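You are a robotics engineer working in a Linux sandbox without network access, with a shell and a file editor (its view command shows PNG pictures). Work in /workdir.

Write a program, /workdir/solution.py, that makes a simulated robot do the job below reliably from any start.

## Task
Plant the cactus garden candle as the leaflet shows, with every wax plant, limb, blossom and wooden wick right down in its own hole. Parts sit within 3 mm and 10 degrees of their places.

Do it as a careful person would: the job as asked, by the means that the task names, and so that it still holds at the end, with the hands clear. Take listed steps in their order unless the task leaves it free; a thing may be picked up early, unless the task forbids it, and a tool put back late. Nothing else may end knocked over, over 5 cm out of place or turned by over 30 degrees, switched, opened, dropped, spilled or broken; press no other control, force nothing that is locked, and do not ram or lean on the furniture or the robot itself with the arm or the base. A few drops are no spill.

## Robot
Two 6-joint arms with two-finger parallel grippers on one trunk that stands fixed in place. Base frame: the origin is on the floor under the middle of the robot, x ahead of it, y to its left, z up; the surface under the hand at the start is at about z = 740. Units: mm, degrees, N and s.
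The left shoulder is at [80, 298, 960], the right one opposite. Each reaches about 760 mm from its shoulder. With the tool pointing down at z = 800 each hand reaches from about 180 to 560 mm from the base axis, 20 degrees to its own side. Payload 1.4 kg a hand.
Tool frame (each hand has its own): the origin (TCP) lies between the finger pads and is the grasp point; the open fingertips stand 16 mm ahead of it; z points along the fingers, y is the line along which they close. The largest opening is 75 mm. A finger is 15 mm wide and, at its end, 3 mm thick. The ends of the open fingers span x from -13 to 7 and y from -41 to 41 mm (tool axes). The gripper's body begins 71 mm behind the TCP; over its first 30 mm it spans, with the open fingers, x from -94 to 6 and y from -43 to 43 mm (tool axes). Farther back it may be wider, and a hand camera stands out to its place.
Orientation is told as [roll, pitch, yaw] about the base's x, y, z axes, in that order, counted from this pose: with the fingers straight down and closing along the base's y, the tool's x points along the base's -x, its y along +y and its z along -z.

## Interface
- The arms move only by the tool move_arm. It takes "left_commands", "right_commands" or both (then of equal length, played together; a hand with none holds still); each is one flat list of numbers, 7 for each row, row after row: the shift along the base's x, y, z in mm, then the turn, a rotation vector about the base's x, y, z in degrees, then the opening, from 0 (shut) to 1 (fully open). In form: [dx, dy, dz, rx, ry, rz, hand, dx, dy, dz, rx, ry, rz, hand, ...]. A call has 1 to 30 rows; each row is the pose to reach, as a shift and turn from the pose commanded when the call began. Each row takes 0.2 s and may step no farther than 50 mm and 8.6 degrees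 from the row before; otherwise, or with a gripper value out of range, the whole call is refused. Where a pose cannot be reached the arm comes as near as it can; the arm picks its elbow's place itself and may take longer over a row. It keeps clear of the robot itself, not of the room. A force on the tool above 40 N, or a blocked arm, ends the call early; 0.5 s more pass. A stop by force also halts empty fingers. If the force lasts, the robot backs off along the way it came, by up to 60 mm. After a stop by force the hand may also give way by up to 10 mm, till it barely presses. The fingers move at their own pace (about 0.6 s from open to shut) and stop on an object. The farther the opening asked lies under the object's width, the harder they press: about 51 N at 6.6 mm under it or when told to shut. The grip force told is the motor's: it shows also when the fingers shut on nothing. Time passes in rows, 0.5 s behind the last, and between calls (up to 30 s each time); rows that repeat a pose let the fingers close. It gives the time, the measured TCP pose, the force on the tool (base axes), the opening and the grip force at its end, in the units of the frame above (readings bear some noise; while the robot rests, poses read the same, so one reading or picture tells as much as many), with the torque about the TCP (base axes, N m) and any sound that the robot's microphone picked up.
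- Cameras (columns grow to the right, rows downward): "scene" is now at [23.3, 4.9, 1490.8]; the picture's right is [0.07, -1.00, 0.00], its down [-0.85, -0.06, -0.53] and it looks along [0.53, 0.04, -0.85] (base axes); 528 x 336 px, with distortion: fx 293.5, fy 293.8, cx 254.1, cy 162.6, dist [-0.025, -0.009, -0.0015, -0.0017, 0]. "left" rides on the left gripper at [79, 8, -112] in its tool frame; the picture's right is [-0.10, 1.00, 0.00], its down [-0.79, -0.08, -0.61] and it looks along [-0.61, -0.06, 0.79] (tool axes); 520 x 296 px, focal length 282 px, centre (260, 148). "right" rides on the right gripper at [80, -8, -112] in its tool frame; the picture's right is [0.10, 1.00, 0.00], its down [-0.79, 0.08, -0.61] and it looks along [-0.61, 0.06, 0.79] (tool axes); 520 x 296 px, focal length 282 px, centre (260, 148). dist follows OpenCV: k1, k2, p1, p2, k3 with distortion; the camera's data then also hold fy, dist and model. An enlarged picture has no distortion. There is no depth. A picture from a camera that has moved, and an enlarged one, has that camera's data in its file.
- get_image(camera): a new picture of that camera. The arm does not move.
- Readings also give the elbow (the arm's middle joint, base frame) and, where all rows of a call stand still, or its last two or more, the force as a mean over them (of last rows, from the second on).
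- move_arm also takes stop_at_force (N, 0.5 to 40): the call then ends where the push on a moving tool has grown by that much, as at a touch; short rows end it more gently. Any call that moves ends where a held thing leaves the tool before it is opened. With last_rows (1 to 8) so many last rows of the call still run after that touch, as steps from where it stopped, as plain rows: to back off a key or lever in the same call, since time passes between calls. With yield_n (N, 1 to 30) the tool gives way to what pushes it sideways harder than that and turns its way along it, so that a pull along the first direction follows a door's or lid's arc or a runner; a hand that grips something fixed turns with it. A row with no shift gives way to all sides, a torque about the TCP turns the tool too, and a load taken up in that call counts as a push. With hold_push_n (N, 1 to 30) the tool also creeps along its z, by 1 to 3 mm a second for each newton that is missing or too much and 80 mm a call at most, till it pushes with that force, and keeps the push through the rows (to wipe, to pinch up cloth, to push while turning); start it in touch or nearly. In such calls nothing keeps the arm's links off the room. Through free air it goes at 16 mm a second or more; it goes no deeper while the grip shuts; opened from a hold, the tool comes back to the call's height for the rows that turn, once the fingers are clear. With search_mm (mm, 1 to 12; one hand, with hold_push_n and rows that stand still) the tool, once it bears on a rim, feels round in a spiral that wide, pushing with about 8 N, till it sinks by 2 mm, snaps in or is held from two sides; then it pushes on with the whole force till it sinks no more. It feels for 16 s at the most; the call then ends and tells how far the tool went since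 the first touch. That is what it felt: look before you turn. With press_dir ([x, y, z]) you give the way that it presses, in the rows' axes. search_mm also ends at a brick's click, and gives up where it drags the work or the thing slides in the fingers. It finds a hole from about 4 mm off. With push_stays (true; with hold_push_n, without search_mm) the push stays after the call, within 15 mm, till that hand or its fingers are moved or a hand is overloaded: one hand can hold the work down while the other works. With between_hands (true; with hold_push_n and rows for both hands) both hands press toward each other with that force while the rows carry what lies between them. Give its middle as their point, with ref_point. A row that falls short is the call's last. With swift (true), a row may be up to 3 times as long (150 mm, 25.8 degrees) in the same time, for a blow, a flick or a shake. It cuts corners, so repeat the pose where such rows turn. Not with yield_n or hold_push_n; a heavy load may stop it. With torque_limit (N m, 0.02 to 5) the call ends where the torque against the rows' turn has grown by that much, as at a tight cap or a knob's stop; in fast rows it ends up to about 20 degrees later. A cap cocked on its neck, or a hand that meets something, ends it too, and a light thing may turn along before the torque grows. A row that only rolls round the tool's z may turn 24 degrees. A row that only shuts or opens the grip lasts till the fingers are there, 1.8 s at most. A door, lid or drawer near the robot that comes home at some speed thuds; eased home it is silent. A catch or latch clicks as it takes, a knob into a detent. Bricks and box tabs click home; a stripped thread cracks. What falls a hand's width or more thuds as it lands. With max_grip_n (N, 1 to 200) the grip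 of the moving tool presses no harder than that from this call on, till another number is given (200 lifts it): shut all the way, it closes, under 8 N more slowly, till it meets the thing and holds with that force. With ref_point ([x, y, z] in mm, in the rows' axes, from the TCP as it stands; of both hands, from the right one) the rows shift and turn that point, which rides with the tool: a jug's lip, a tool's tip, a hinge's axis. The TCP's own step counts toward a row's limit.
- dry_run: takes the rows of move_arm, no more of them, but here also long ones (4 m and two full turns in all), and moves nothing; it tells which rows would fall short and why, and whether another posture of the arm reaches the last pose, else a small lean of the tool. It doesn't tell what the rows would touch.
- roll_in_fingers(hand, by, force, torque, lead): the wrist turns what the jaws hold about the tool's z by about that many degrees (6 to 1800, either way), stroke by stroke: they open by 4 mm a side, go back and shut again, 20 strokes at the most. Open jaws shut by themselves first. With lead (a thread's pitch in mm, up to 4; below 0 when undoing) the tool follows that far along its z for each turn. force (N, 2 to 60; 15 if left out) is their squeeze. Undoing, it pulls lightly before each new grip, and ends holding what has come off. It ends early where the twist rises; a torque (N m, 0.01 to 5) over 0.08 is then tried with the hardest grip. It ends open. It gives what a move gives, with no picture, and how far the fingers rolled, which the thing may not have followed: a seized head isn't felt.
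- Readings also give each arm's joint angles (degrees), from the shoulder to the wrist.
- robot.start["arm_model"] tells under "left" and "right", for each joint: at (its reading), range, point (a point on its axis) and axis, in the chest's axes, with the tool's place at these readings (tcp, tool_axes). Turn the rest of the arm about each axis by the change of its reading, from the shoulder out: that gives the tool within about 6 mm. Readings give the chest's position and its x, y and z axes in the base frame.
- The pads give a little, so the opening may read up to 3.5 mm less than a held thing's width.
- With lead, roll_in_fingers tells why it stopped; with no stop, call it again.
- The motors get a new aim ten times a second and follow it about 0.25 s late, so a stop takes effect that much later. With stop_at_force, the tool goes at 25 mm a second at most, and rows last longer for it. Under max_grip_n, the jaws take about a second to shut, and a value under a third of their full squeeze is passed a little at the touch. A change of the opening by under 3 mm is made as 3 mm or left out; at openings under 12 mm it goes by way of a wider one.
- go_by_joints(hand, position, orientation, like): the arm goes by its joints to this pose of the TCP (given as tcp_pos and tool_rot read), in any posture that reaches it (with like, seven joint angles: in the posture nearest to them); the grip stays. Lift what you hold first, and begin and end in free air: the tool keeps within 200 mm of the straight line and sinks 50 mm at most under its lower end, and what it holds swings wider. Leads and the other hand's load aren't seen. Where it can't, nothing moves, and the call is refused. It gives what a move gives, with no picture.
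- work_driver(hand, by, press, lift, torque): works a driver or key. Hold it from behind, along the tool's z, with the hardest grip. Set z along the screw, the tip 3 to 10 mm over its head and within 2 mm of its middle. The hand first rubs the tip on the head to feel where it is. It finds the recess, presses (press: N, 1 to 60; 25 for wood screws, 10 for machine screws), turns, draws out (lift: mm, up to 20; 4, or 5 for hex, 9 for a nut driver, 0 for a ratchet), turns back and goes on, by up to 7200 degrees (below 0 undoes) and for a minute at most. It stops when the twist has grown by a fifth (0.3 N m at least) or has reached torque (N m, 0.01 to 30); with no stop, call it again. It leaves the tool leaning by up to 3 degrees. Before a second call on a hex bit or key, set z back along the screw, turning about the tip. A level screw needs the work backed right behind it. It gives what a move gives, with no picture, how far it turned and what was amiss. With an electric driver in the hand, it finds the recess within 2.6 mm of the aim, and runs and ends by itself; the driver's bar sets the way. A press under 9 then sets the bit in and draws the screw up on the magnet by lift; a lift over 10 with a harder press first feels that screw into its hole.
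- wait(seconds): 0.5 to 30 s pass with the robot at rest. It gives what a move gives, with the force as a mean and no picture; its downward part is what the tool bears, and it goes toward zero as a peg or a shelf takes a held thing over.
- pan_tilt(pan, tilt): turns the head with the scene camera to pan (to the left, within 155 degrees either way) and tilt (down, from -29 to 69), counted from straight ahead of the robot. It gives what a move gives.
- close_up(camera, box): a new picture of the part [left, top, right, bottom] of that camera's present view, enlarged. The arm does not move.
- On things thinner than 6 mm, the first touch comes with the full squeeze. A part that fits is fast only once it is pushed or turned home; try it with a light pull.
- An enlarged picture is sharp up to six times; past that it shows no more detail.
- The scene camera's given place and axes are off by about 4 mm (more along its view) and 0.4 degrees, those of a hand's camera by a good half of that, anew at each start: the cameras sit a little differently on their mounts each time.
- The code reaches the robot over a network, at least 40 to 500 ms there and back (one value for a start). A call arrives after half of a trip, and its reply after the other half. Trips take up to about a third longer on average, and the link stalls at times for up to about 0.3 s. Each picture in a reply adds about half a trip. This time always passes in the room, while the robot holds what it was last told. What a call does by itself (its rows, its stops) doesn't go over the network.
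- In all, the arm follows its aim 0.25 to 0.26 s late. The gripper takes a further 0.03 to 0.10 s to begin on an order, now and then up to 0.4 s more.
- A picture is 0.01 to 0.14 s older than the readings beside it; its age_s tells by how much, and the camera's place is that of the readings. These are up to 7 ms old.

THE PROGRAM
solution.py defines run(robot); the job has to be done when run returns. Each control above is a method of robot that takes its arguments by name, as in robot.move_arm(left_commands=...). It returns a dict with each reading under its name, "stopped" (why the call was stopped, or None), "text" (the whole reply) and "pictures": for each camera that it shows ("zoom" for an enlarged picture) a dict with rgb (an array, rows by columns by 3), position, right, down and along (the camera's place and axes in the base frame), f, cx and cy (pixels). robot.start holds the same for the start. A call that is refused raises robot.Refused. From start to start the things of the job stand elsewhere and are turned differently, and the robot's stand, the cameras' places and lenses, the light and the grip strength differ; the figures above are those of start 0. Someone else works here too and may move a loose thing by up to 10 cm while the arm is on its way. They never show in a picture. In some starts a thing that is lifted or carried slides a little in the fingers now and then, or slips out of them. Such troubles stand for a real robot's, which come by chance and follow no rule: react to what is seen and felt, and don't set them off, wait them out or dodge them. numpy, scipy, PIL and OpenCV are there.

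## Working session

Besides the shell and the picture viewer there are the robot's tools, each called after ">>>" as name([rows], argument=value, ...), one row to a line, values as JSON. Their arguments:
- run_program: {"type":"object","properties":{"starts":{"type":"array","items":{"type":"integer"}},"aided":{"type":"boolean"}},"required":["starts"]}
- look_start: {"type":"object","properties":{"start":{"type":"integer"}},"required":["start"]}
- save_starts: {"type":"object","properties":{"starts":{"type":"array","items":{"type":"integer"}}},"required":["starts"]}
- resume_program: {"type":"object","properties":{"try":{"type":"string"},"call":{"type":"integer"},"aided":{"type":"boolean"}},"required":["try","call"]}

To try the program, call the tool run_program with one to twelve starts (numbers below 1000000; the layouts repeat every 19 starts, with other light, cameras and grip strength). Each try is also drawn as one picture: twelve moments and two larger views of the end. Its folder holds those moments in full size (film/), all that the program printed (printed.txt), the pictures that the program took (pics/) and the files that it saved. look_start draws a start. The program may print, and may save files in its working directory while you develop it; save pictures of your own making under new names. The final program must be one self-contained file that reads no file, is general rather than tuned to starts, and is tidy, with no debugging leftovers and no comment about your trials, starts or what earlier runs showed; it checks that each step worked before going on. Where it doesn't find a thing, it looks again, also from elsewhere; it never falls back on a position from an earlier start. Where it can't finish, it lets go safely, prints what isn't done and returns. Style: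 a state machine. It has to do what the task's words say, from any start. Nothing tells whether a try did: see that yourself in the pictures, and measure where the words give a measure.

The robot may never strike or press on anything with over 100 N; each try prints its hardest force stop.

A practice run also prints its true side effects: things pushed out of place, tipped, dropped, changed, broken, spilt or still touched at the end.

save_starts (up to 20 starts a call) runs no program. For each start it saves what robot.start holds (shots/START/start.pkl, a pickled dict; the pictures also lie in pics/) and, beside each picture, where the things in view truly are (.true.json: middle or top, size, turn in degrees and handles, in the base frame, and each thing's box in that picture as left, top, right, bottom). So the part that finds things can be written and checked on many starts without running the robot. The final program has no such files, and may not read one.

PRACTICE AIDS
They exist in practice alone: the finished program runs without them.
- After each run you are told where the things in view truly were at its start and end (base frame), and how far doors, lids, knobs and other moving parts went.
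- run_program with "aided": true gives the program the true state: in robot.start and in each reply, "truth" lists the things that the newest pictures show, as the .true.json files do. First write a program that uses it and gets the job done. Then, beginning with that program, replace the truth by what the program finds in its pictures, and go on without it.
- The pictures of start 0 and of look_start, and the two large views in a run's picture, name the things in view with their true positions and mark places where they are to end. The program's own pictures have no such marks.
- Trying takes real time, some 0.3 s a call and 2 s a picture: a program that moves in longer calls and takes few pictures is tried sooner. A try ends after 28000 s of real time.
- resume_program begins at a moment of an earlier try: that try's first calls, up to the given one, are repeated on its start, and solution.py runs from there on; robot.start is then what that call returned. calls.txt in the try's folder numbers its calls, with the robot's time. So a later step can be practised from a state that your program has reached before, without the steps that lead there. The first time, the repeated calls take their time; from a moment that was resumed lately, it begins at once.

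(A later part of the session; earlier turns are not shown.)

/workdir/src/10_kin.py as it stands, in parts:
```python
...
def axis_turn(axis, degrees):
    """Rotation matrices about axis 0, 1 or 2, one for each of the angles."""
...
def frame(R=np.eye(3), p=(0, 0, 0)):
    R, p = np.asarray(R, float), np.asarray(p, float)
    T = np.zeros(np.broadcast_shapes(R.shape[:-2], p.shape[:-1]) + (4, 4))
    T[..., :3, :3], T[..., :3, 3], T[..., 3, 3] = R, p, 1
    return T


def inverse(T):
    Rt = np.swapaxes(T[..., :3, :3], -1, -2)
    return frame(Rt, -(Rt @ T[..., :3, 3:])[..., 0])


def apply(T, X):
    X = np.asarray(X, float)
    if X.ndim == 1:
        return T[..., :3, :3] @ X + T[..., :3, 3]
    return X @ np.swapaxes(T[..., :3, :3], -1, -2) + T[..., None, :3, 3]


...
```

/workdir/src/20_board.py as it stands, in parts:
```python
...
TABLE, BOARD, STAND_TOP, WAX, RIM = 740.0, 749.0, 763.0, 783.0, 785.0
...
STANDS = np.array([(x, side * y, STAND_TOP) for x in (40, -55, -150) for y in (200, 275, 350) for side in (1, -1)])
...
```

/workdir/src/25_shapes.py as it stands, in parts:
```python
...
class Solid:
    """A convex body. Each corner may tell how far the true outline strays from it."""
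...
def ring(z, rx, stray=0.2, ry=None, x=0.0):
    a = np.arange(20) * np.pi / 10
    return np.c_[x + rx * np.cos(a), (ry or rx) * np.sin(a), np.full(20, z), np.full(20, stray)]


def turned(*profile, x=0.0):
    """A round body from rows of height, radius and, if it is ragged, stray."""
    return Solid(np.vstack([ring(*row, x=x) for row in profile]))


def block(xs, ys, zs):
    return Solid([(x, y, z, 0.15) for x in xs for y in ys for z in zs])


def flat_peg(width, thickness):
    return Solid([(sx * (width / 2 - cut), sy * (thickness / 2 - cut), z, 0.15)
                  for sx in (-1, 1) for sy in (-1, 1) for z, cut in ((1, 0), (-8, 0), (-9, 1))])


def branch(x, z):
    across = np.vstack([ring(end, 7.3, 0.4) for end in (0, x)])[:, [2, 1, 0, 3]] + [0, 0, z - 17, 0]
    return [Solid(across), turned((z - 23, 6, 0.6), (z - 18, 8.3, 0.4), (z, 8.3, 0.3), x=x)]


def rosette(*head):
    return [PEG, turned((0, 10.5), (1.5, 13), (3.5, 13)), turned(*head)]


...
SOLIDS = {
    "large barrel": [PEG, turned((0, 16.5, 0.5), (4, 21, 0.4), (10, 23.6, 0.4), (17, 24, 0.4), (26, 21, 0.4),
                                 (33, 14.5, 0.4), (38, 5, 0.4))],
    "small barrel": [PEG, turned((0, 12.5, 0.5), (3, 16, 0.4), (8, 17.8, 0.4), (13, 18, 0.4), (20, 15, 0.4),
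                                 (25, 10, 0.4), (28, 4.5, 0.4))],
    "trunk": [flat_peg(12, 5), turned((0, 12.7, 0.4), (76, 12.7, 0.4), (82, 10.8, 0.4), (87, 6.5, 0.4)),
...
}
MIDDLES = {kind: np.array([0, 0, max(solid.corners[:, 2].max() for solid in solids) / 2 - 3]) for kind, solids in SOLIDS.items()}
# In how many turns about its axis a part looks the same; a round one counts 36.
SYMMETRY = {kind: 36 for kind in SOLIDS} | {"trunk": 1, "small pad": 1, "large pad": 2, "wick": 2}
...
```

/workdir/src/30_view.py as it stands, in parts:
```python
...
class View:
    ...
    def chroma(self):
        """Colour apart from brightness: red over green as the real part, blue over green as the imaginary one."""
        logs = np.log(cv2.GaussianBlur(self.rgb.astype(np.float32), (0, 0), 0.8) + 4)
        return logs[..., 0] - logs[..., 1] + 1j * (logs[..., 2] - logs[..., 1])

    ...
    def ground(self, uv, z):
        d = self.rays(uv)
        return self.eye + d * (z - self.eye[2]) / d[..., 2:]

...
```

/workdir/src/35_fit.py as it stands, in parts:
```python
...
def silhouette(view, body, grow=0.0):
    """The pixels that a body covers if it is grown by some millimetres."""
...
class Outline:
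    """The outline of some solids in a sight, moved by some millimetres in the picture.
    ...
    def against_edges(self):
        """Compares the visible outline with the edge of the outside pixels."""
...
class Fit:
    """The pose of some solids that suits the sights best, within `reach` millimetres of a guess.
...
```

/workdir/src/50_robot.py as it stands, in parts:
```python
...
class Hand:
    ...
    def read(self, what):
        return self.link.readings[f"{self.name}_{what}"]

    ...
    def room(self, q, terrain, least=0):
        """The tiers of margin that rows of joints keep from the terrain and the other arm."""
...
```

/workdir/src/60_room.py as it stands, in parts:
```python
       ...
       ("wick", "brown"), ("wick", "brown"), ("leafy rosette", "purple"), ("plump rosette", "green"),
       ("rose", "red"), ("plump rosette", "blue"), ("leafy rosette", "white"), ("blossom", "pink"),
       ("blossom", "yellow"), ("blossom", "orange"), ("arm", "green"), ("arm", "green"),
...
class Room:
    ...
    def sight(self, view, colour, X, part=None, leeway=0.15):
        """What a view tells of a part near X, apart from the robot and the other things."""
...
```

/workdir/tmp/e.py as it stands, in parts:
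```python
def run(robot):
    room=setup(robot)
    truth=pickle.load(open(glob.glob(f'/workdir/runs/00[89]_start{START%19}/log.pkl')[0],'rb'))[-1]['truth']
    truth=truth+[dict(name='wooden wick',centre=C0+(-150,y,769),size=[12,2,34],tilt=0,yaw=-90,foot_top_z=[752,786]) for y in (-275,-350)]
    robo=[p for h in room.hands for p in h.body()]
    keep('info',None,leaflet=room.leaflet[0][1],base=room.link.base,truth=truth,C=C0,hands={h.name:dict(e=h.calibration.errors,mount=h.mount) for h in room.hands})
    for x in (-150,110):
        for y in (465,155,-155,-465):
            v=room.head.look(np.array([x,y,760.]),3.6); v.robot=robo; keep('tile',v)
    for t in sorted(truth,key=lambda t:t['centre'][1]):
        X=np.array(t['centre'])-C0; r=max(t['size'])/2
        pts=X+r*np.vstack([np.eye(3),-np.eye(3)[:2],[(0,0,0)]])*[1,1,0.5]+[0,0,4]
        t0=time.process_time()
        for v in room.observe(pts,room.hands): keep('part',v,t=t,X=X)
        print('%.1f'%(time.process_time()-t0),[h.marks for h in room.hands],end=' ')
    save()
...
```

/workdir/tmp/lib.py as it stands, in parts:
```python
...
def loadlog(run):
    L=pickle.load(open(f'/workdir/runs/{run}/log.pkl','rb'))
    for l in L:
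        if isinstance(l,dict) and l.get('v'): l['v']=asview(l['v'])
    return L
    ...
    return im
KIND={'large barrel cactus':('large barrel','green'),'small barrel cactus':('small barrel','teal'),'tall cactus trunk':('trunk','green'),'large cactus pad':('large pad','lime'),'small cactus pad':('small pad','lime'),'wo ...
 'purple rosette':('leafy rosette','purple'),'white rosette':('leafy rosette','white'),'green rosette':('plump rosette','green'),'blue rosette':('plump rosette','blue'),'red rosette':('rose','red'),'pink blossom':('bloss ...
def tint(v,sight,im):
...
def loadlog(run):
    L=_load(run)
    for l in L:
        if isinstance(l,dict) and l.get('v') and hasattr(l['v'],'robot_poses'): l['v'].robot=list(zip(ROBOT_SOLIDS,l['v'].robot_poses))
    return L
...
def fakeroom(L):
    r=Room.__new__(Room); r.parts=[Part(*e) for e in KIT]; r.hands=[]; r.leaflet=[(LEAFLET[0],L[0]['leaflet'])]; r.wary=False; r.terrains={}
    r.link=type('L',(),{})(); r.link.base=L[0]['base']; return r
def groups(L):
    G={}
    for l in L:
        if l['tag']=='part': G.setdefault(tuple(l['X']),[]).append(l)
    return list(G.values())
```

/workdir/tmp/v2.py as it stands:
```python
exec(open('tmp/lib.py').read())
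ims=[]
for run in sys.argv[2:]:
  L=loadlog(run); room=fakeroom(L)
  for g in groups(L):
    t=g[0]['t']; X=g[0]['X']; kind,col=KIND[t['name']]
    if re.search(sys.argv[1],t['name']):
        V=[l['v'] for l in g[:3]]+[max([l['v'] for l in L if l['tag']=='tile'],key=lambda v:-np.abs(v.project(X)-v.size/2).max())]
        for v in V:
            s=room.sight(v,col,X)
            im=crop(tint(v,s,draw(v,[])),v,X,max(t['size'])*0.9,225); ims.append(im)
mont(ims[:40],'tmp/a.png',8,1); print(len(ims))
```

View /workdir/tmp/a.png

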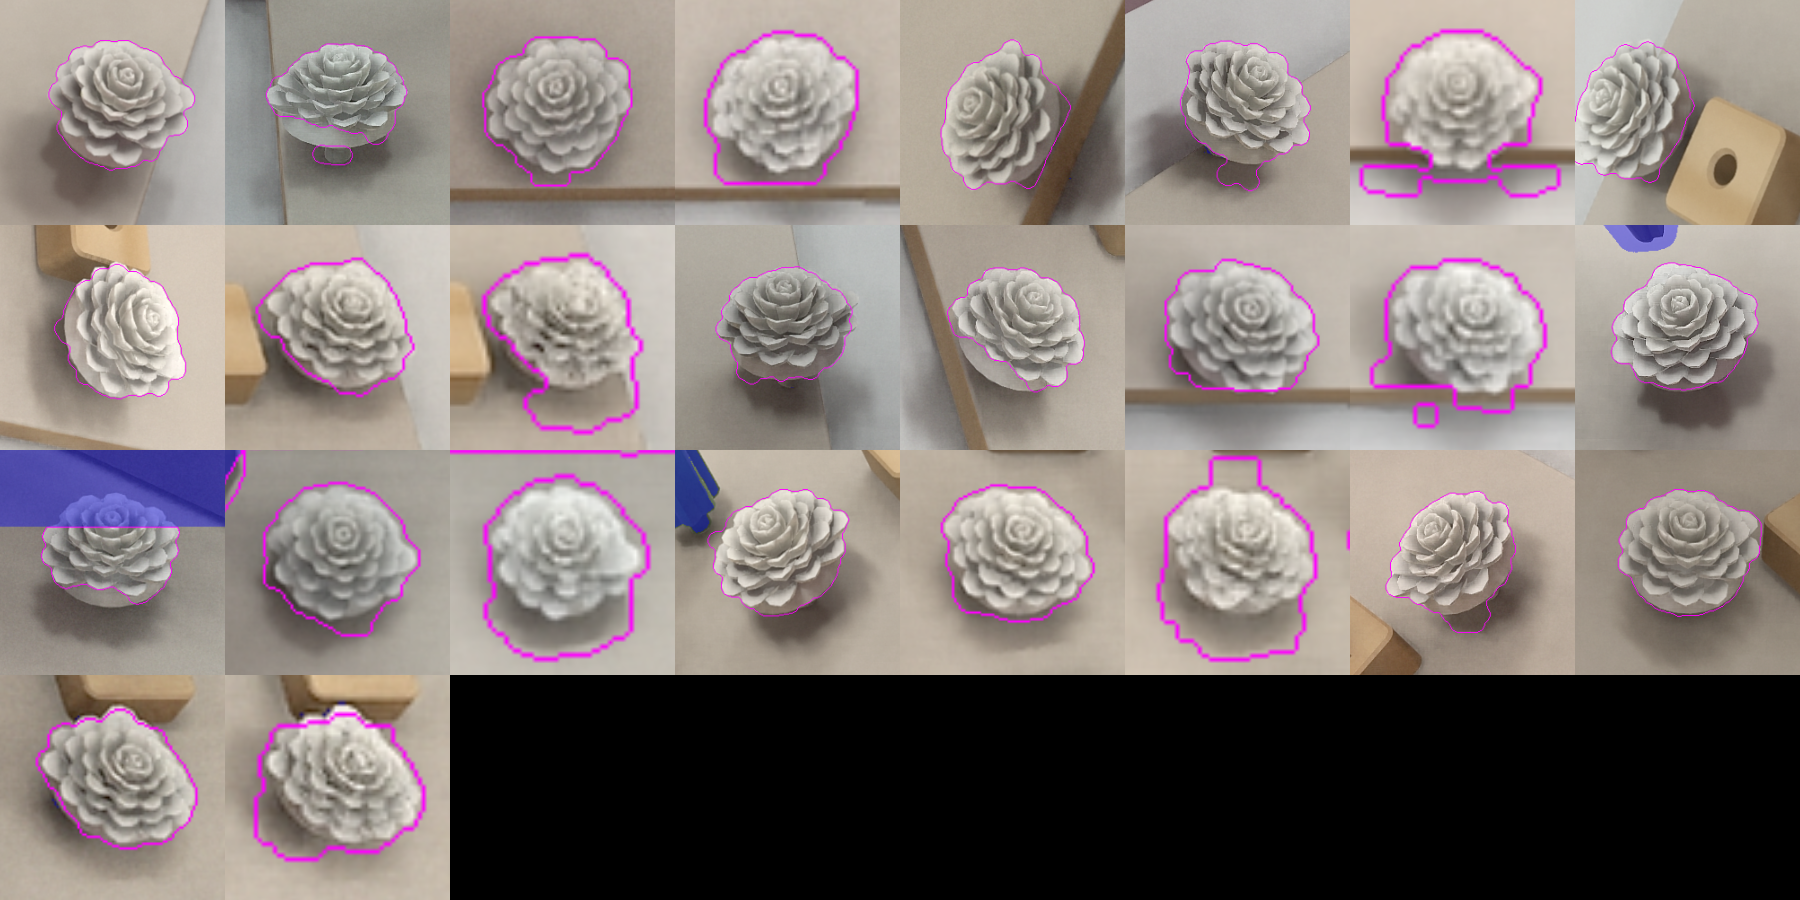

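```bash
cd /workdir && cat > tmp/shape.py <<'E'
exec(open('tmp/lib.py').read())
RUNS=sorted(r.split('/')[-1] for r in glob.glob('runs/01[67]_start*'))
pat=sys.argv[1]; data={}
for run in RUNS:
  L=loadlog(run); room=fakeroom(L)
  for g in groups(L):
    t=g[0]['t']; kind,col=KIND[t['name']]; X=g[0]['X']
    if not re.search(pat,t['name']) or t['tilt']!=0 or len(g)>3: continue
    S=[room.sight(l['v'],col,X) for l in g if l['v'].slack<0.5 or l['v'].size[0]==528]
    if len(S)<2: continue
    z0=t['foot_top_z'][0]; low=-min(s.corners[:,2].min() for s in SOLIDS[kind])
    z=min((749+low,740+low,763),key=lambda z:abs(z-low-z0))
    p=frame(axis_turn(2,t['yaw']),[X[0],X[1],z])
    if kind=='small pad': p[1,3]+=5
    stand=STANDS[np.linalg.norm(STANDS[:,:2]-p[:2,3],axis=1).argmin()]
    if z==763: p[:3,3]=stand
    f=Fit(SOLIDS[kind],S,p,frame(p=p[:3,3]),[.05,.05,.01,.01,.01,.01] if z==763 else [1,1,0.01,0.01,0.01,0.01],2)
    if f.agree<0.55: continue
    for s in S:
        if s.view.size[0]!=520: continue
        o=Outline(s,SOLIDS[kind],f.pose,np.zeros(2)); P,way,miss,stray,_=o.against_edges()
        Y=apply(inverse(f.pose),P); ok=np.abs(miss)<3.5
        data.setdefault(kind+(' white' if col=='white' else ''),[]).append(np.c_[Y,miss][ok])
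for kind,D in data.items():
    n=len(D); D=np.vstack(D); print(kind,n,'(miss>0: model too big)')
    if SYMMETRY[kind.replace(' white','')]==36:
        R=np.hypot(D[:,0],D[:,1]); key=np.c_[np.round(D[:,2]/2.5)*2.5,R>3.2]
    else: key=np.c_[np.round(D[:,2]/5)*5,np.sign(D[:,0]-(4 if kind=='small pad' else 0))]
    print('  '+' | '.join(f"z{k[0]:.0f},{k[1]:.0f} r{np.median(np.hypot(d[:,0],d[:,1])):.1f} {np.median(d[:,3]):+.2f}±{d[:,3].std():.1f}" for k in np.unique(key,axis=0) for d in [D[(key==k).all(1)]] if len(d)>12))
E
python3 tmp/shape.py .
```

```text
arm 19 (miss>0: model too big)
  z-10,0 r2.0 +0.10±0.2 | z-8,0 r3.0 +0.17±0.2 | z0,1 r8.2 +0.02±0.4 | z2,1 r8.3 -0.17±0.3 | z5,1 r8.3 -0.24±0.2 | z8,1 r8.3 -0.24±0.3 | z10,1 r8.3 -0.27±0.2 | z12,1 r8.3 -0.27±0.2 | z15,1 r8.3 -0.24±0.2 | z18,1 r8.3 -0.30±0.3 | z20,1 r8.3 -0.24±0.3 | z22,1 r7.9 -0.29±0.3 | z25,1 r7.3 -0.37±0.4 | z28,1 r6.7 -0.10±0.3 | z30,1 r3.8 +0.05±0.3
leafy rosette 11 (miss>0: model too big)
  z0,1 r10.4 +0.06±0.3 | z2,1 r12.9 +0.21±0.3 | z5,1 r14.2 +0.31±0.6 | z8,1 r15.2 -0.29±0.9 | z10,1 r13.3 -1.26±0.5 | z12,1 r11.9 -1.14±0.6 | z18,1 r4.0 -0.44±0.6
wick 22 (miss>0: model too big)
  z0,-1 r6.1 +0.34±0.5 | z0,1 r6.1 +0.37±0.4 | z5,-1 r6.1 +0.47±0.5 | z5,1 r6.1 +0.42±0.5 | z10,-1 r6.1 +0.57±0.5 | z10,1 r6.1 +0.49±0.5 | z15,-1 r6.1 +0.63±0.6 | z15,1 r6.1 +0.56±0.5 | z20,-1 r6.1 +0.62±0.6 | z20,1 r6.1 +0.58±0.6 | z25,-1 r3.9 +0.41±0.5 | z25,1 r4.1 +0.56±0.6
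blossom 40 (miss>0: model too big)
  z-10,0 r2.0 -0.06±0.2 | z-8,0 r3.0 +0.04±0.2 | z-5,0 r3.0 +0.08±0.2 | z2,1 r10.7 -0.28±0.4 | z5,1 r10.9 +0.46±0.6 | z8,1 r9.6 +0.40±0.6 | z10,1 r6.5 +0.70±0.6 | z12,1 r4.7 +0.81±0.6 | z15,0 r2.0 +1.04±0.4
leafy rosette white 10 (miss>0: model too big)
  z2,1 r12.9 -0.04±1.1 | z5,1 r14.2 -0.33±1.0 | z8,1 r15.2 -0.59±1.0 | z10,1 r13.3 -1.80±0.7 | z12,1 r11.9 -1.95±0.7
large pad 11 (miss>0: model too big)
  z0,-1 r9.7 +0.21±0.5 | z-0,1 r8.1 -0.70±0.8 | z5,-1 r13.4 +0.44±0.3 | z5,1 r11.7 -0.49±1.0 | z10,-1 r16.7 +0.66±0.4 | z10,1 r15.9 -0.73±0.8 | z15,-1 r19.6 +0.62±0.5 | z15,1 r18.6 -0.25±1.0 | z20,-1 r21.2 +0.39±0.8 | z20,1 r20.7 -0.37±1.0 | z25,-1 r22.4 +0.10±0.7 | z25,1 r21.7 -0.62±0.8 | z30,-1 r23.1 +0.01±0.7 | z30,1 r22.6 -0.38±1.2 | z35,-1 r23.7 -0.17±0.7 | z35,1 r22.8 +0.24±0.8 | z40,-1 r23.1 +0.13±0.5 | z40,1 r22.1 +0.61±1.1 | z45,-1 r22.7 +0.39±0.3 | z45,1 r22.1 +0.67±0.6 | z50,-1 r22.2 +0.19±0.3 | z50,1 r22.1 +0.32±0.2 | z55,-1 r13.5 +0.77±0.3 | z55,1 r17.3 +0.87±0.3
plump rosette 21 (miss>0: model too big)
  z-10,0 r2.0 +0.13±0.2 | z-8,0 r3.0 +0.05±0.2 | z2,1 r12.9 +0.08±0.6 | z5,1 r15.1 -0.04±0.9 | z8,1 r14.3 -0.39±0.7 | z10,1 r12.5 -0.45±0.6 | z12,1 r10.9 -0.22±0.8 | z15,1 r7.2 -0.42±0.5 | z18,1 r4.0 +0.27±0.7
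small pad 27 (miss>0: model too big)
  z-0,-1 r4.5 -0.16±0.3 | z0,1 r5.9 -0.01±0.3 | z5,-1 r5.1 -0.17±0.6 | z5,1 r8.8 -0.11±0.4 | z10,-1 r5.5 -0.10±0.7 | z10,1 r11.7 -0.10±0.6 | z15,-1 r5.0 -0.33±0.5 | z15,1 r14.3 -0.21±0.5 | z20,-1 r4.3 -0.51±0.4 | z20,1 r13.5 -0.60±0.5 | z25,-1 r3.0 -0.24±0.5 | z25,1 r13.7 -0.75±0.4 | z30,-1 r2.1 -0.17±0.4 | z30,1 r10.0 -0.77±0.4
rose 11 (miss>0: model too big)
  z-8,0 r3.0 -0.09±0.1 | z2,1 r12.9 +0.12±0.2 | z8,1 r14.2 -0.19±0.5 | z10,1 r14.9 -0.54±1.0 | z12,1 r13.6 -0.42±0.8 | z15,1 r11.9 +0.23±0.9
small barrel 11 (miss>0: model too big)
  z0,1 r12.4 -0.29±0.7 | z2,1 r15.9 -0.36±0.7 | z5,1 r16.6 -0.62±0.7 | z8,1 r17.6 -0.41±0.7 | z10,1 r17.9 -0.39±0.4 | z12,1 r17.9 -0.50±0.6 | z15,1 r17.1 -1.34±0.4 | z18,1 r16.0 -1.59±0.4 | z20,1 r14.9 -1.51±0.6 | z22,1 r12.7 -1.75±0.6 | z25,1 r9.9 -1.09±0.6 | z28,1 r4.5 -1.11±0.5
large barrel 7 (miss>0: model too big)
  z0,1 r16.4 -0.63±0.6 | z5,1 r20.8 -0.76±0.8 | z8,1 r22.4 -1.15±0.5 | z10,1 r23.4 -0.77±0.5 | z12,1 r23.7 -0.58±0.4 | z15,1 r23.9 -0.71±0.4 | z18,1 r23.8 -0.83±0.4 | z20,1 r23.0 -1.07±0.4 | z22,1 r22.2 -1.21±0.6 | z25,1 r20.8 -1.51±0.4 | z28,1 r19.5 -2.00±0.3 | z30,1 r17.3 -2.18±0.3 | z32,1 r14.4 -1.66±0.5
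```

```bash
cd /workdir && python3 - <<'E'
s=open('src/25_shapes.py').read()
a=s.index('def rosette('); b=s.index('MIDDLES =')
s=s[:a]+'''def rosette(*head, stray=0.2):
    return [round_peg(stray), turned((0, 10.5, stray), (1.5, 13, stray), (3.5, 13, stray)),
            turned(*[(z, radius, 1) for z, radius in head])]


LEAVES = (4.5, 13.7), (7.5, 15.6), (12, 13.3), (17.5, 4.5)
SOLIDS = {
    "large barrel": [round_peg(), turned(*[(z, radius, 0.5) for z, radius in (
        (0, 17), (4, 21.7), (10, 24.4), (17, 24.7), (23, 23.6), (28, 21.3), (33, 16.3), (38, 5.5))])],
    "small barrel": [round_peg(), turned(*[(z, radius, 0.5) for z, radius in (
        (0, 12.8), (3, 16.4), (8, 18.3), (14, 18.6), (21, 16.2), (25, 11.5), (28, 5.5))])],
    "trunk": [flat_peg(12, 5), turned((0, 12.7, 0.4), (76, 12.7, 0.4), (82, 10.8, 0.4), (87, 6.5, 0.4)),
              *branch(-32, 41), *branch(32, 53)],
    "large pad": [flat_peg(12, 5), Solid(np.vstack(
        [ring(z, rx, 0.6, ry) for z, rx, ry in ((0, 10, 5), (8, 16.5, 6.3), (18, 21.5, 7), (33, 24, 7))]
        + [ring(z, 6.8, 0.3, x=x) for z in (43, 52.6) for x in (-16, 16)]))],
    "small pad": [flat_peg(8, 4), Solid(np.vstack(
        [ring(z, rx, 0.3, ry, x) for z, rx, ry, x in ((0, 6, 3.6, 0), (7, 9.4, 4.6, 2), (16, 12.2, 5.2, 5.1),
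                                                     (26, 10.6, 4.8, 7.8), (32.4, 4.4, 2.8, 9.8))]))],
    "wick": [block((-6, 6), (-1, 1), (-11, 23), 0.4)],
    "arm": [round_peg(), turned((0, 8.4, 0.3), (21, 8.5, 0.3), (27, 7.1, 0.3), (31, 3.8, 0.3))],
    "blossom": [round_peg(), turned((0, 7), (1.3, 9.3), (2.5, 9.3)),
                turned((3, 11, 0.8), (6, 10.5, 0.8), (11, 5.7, 0.8), (13, 2, 0.8))],
    "leafy rosette": rosette(*LEAVES),
    "pale rosette": rosette(*LEAVES, stray=3),
    "plump rosette": rosette((3, 14), (6, 15.4), (12, 11.4), (18, 4)),
    "rose": rosette((5, 13), (10, 15.4), (15, 11.9), (18, 5)),
}
# The radii of the smooth undersides of parts that are rough above.
SOLES = {"large barrel": 14, "small barrel": 10, "blossom": 8} | {kind: 11.5 for kind in SOLIDS if "rose" in kind}
# The heights and radii of balls that come close to the ribbed parts.
BALLS = {"large barrel": (15.5, 23.5), "small barrel": (11.5, 17.7)}
'''+s[b:]
s=s.replace('''def block(xs, ys, zs):
    return Solid([(x, y, z, 0.15) for x in xs for y in ys for z in zs])
''','''def block(xs, ys, zs, stray=0.15):
    return Solid([(x, y, z, stray) for x in xs for y in ys for z in zs])


def round_peg(stray=0.12):
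    return turned((1, 3, stray), (-8, 3, stray), (-9, 2, stray))
''')
s=s.replace("turned((z - 23, 6, 0.6), (z - 18, 8.3, 0.4), (z, 8.3, 0.3), x=x)","turned((z - 23, 6, 0.6), (z - 18, 8.5, 0.4), (z, 8.5, 0.3), x=x)")
open('src/25_shapes.py','w').write(s)
s=open('src/60_room.py').read()
s=s.replace('("leafy rosette", "white")','("pale rosette", "white")'); open('src/60_room.py','w').write(s)
s=open('tmp/lib.py').read()
s=s.replace("'white rosette':('leafy rosette'","'white rosette':('pale rosette'"); open('tmp/lib.py','w').write(s)
E
python3 tmp/shape.py 'barrel|ros|bloss' | cut -c1-420; python3 tmp/v2.py wick 017_start0 017_start3 017_start7 017_start10 017_start12
```

```text
leafy rosette 11 (miss>0: model too big)
  z0,1 r10.4 +0.06±0.3 | z2,1 r12.9 +0.22±0.3 | z5,1 r14.3 +0.75±0.5 | z8,1 r15.5 +0.09±0.8 | z10,1 r14.4 -0.40±0.6 | z12,1 r13.2 -0.34±0.5 | z18,1 r4.5 -0.25±0.6
blossom 40 (miss>0: model too big)
  z-10,0 r2.0 -0.04±0.2 | z-8,0 r3.0 +0.00±0.2 | z-5,0 r3.0 +0.06±0.2 | z2,1 r10.9 -0.08±0.5 | z5,1 r10.4 +0.26±0.6 | z8,1 r9.0 +0.25±0.6 | z10,1 r5.7 +0.44±0.5
pale rosette white 10 (miss>0: model too big)
  z2,1 r12.9 -0.32±0.9 | z8,1 r15.5 -0.28±0.9 | z10,1 r14.3 -1.19±0.7 | z12,1 r13.2 -0.87±0.6
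plump rosette 21 (miss>0: model too big)
  z-10,0 r2.0 +0.14±0.2 | z-8,0 r3.0 +0.04±0.2 | z2,1 r12.9 +0.09±0.6 | z5,1 r15.3 -0.01±0.9 | z8,1 r14.3 -0.06±0.7 | z10,1 r12.7 -0.09±0.6 | z12,1 r11.3 -0.08±0.7 | z15,1 r7.6 -0.28±0.6 | z18,1 r4.0 +0.29±0.6
rose 11 (miss>0: model too big)
  z-8,0 r3.0 -0.10±0.1 | z2,1 r12.9 +0.11±0.2 | z10,1 r15.3 -0.17±0.9 | z12,1 r13.7 -0.51±0.8 | z15,1 r11.8 +0.26±0.9
small barrel 11 (miss>0: model too big)
  z0,1 r12.7 -0.03±0.7 | z2,1 r16.3 -0.04±0.6 | z5,1 r17.2 -0.17±0.7 | z8,1 r18.1 +0.10±0.8 | z10,1 r18.4 +0.14±0.4 | z12,1 r18.5 +0.18±0.4 | z15,1 r18.4 -0.02±0.6 | z18,1 r17.4 -0.35±0.4 | z20,1 r16.1 -0.18±0.5 | z22,1 r14.4 -0.50±0.5 | z25,1 r11.4 -0.34±0.5 | z28,1 r5.5 -0.83±0.4
large barrel 7 (miss>0: model too big)
  z0,1 r16.8 -0.41±0.4 | z5,1 r21.5 -0.30±0.7 | z8,1 r23.2 -0.47±0.6 | z10,1 r24.2 -0.07±0.5 | z12,1 r24.5 +0.25±0.3 | z15,1 r24.6 -0.06±0.4 | z18,1 r24.5 -0.01±0.4 | z20,1 r24.1 +0.04±0.3 | z22,1 r23.4 +0.08±0.4 | z25,1 r22.8 -0.01±0.4 | z28,1 r21.1 -0.32±0.4 | z30,1 r19.4 -0.59±0.4 | z32,1 r16.2 -0.69±0.4
40
```

View /workdir/tmp/a.png

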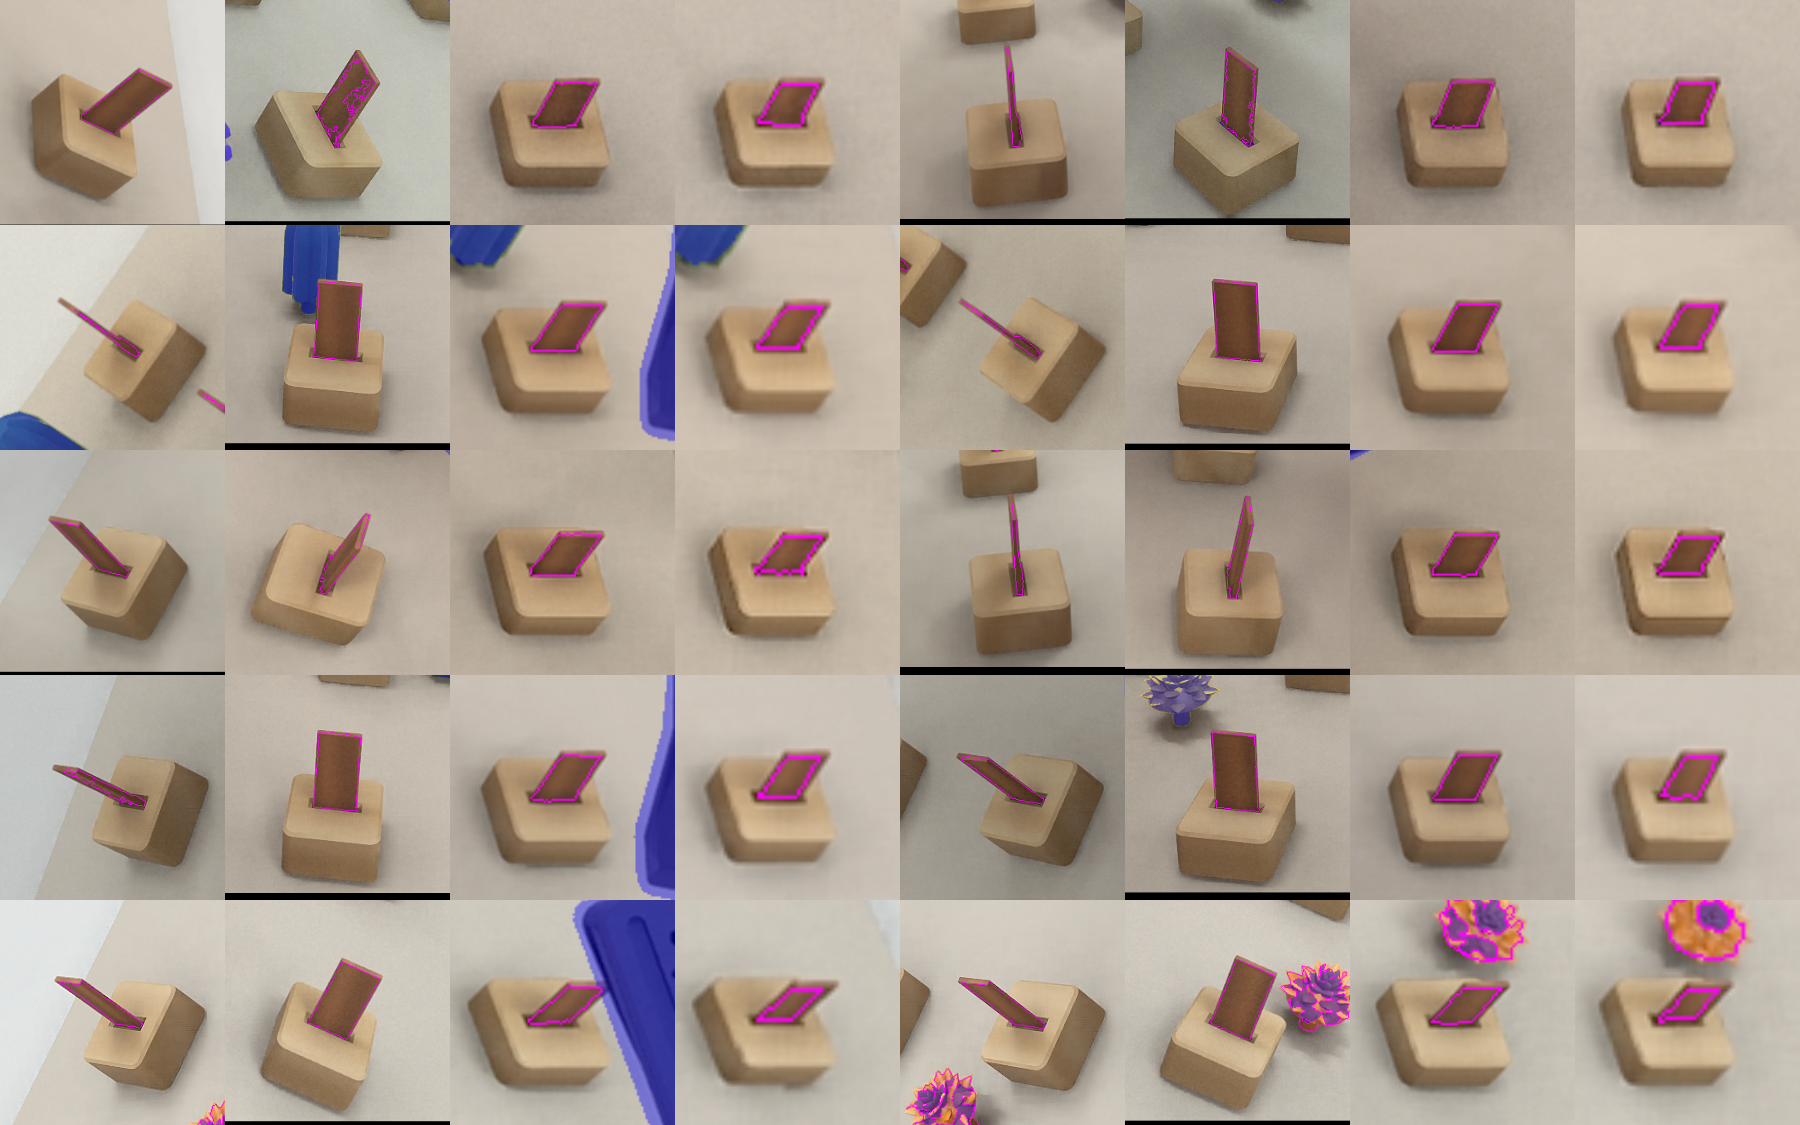

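```bash
cd /workdir && cat > tmp/c1.py <<'E'
exec(open('tmp/lib.py').read())
RUNS=sorted(r.split('/')[-1] for r in glob.glob('runs/01[67]_start*'))
for run in RUNS:
  L=loadlog(run); room=fakeroom(L)
  for g in groups(L):
    t=g[0]['t']; X=g[0]['X']
    if 'wick' not in t['name'] or abs(X[1]+350)>3: continue
    o=[]
    for l in g:
        v=l['v']; p=frame(axis_turn(2,-90),[-150,-350,763])
        m=silhouette(v,[(block((-4,4),(-.5,.5),(4,20)),p)])
        top=silhouette(v,[(block((-10,10),(-10,10),(-0.1,0)),p)])&~silhouette(v,[(SOLIDS['wick'][0],p)],3)
        B=v.ground(np.argwhere(np.ones(v.size[::-1]))[::50,::-1],BOARD); c=v.chroma.ravel()[::50]
        b=c[(np.abs(B[:,1])<400)&(B[:,0]>-220)]
        md=lambda c:complex(np.median(c.real),np.median(c.imag)); f=lambda c:f'{c.real:5.2f}{c.imag:+.2f}'
        o.append(f"board {f(md(b))} wick {f(md(v.chroma[m])-md(b))} stand {f(md(v.chroma[top])-md(b))}")
    print(run[9:].ljust(2),' | '.join(o))
E
python3 tmp/c1.py
```

```text
15 board  0.12-0.13 wick  0.45-0.34 stand  0.15-0.24 | board  0.10-0.13 wick  0.51-0.40 stand  0.16-0.27 | board  0.09-0.13 wick  0.46-0.34 stand  0.17-0.27
0  board  0.08-0.11 wick  0.46-0.36 stand  0.18-0.28 | board -0.00-0.08 wick  0.45-0.34 stand  0.14-0.26 | board  0.08-0.09 wick  0.46-0.35 stand  0.17-0.28
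10 board  0.05-0.09 wick  0.39-0.30 stand  0.15-0.25 | board  0.07-0.10 wick  0.47-0.38 stand  0.16-0.27 | board  0.07-0.08 wick  0.45-0.36 stand  0.17-0.28
12 board  0.05-0.08 wick  0.43-0.34 stand  0.14-0.24 | board  0.04-0.08 wick  0.46-0.37 stand  0.16-0.28 | board  0.04-0.08 wick  0.44-0.34 stand  0.16-0.27
18 board  0.08-0.12 wick  0.45-0.36 stand  0.14-0.25 | board  0.05-0.09 wick  0.45-0.36 stand  0.17-0.29 | board  0.09-0.12 wick  0.44-0.36 stand  0.17-0.28
3  board  0.08-0.14 wick  0.35-0.26 stand  0.16-0.26 | board  0.07-0.10 wick  0.48-0.38 stand  0.15-0.27 | board  0.10-0.12 wick  0.47-0.38 stand  0.17-0.27
7  board  0.05-0.10 wick  0.44-0.38 stand  0.17-0.25 | board  0.09-0.11 wick  0.40-0.29 stand  0.14-0.23 | board  0.10-0.13 wick  0.44-0.36 stand  0.16-0.26
```

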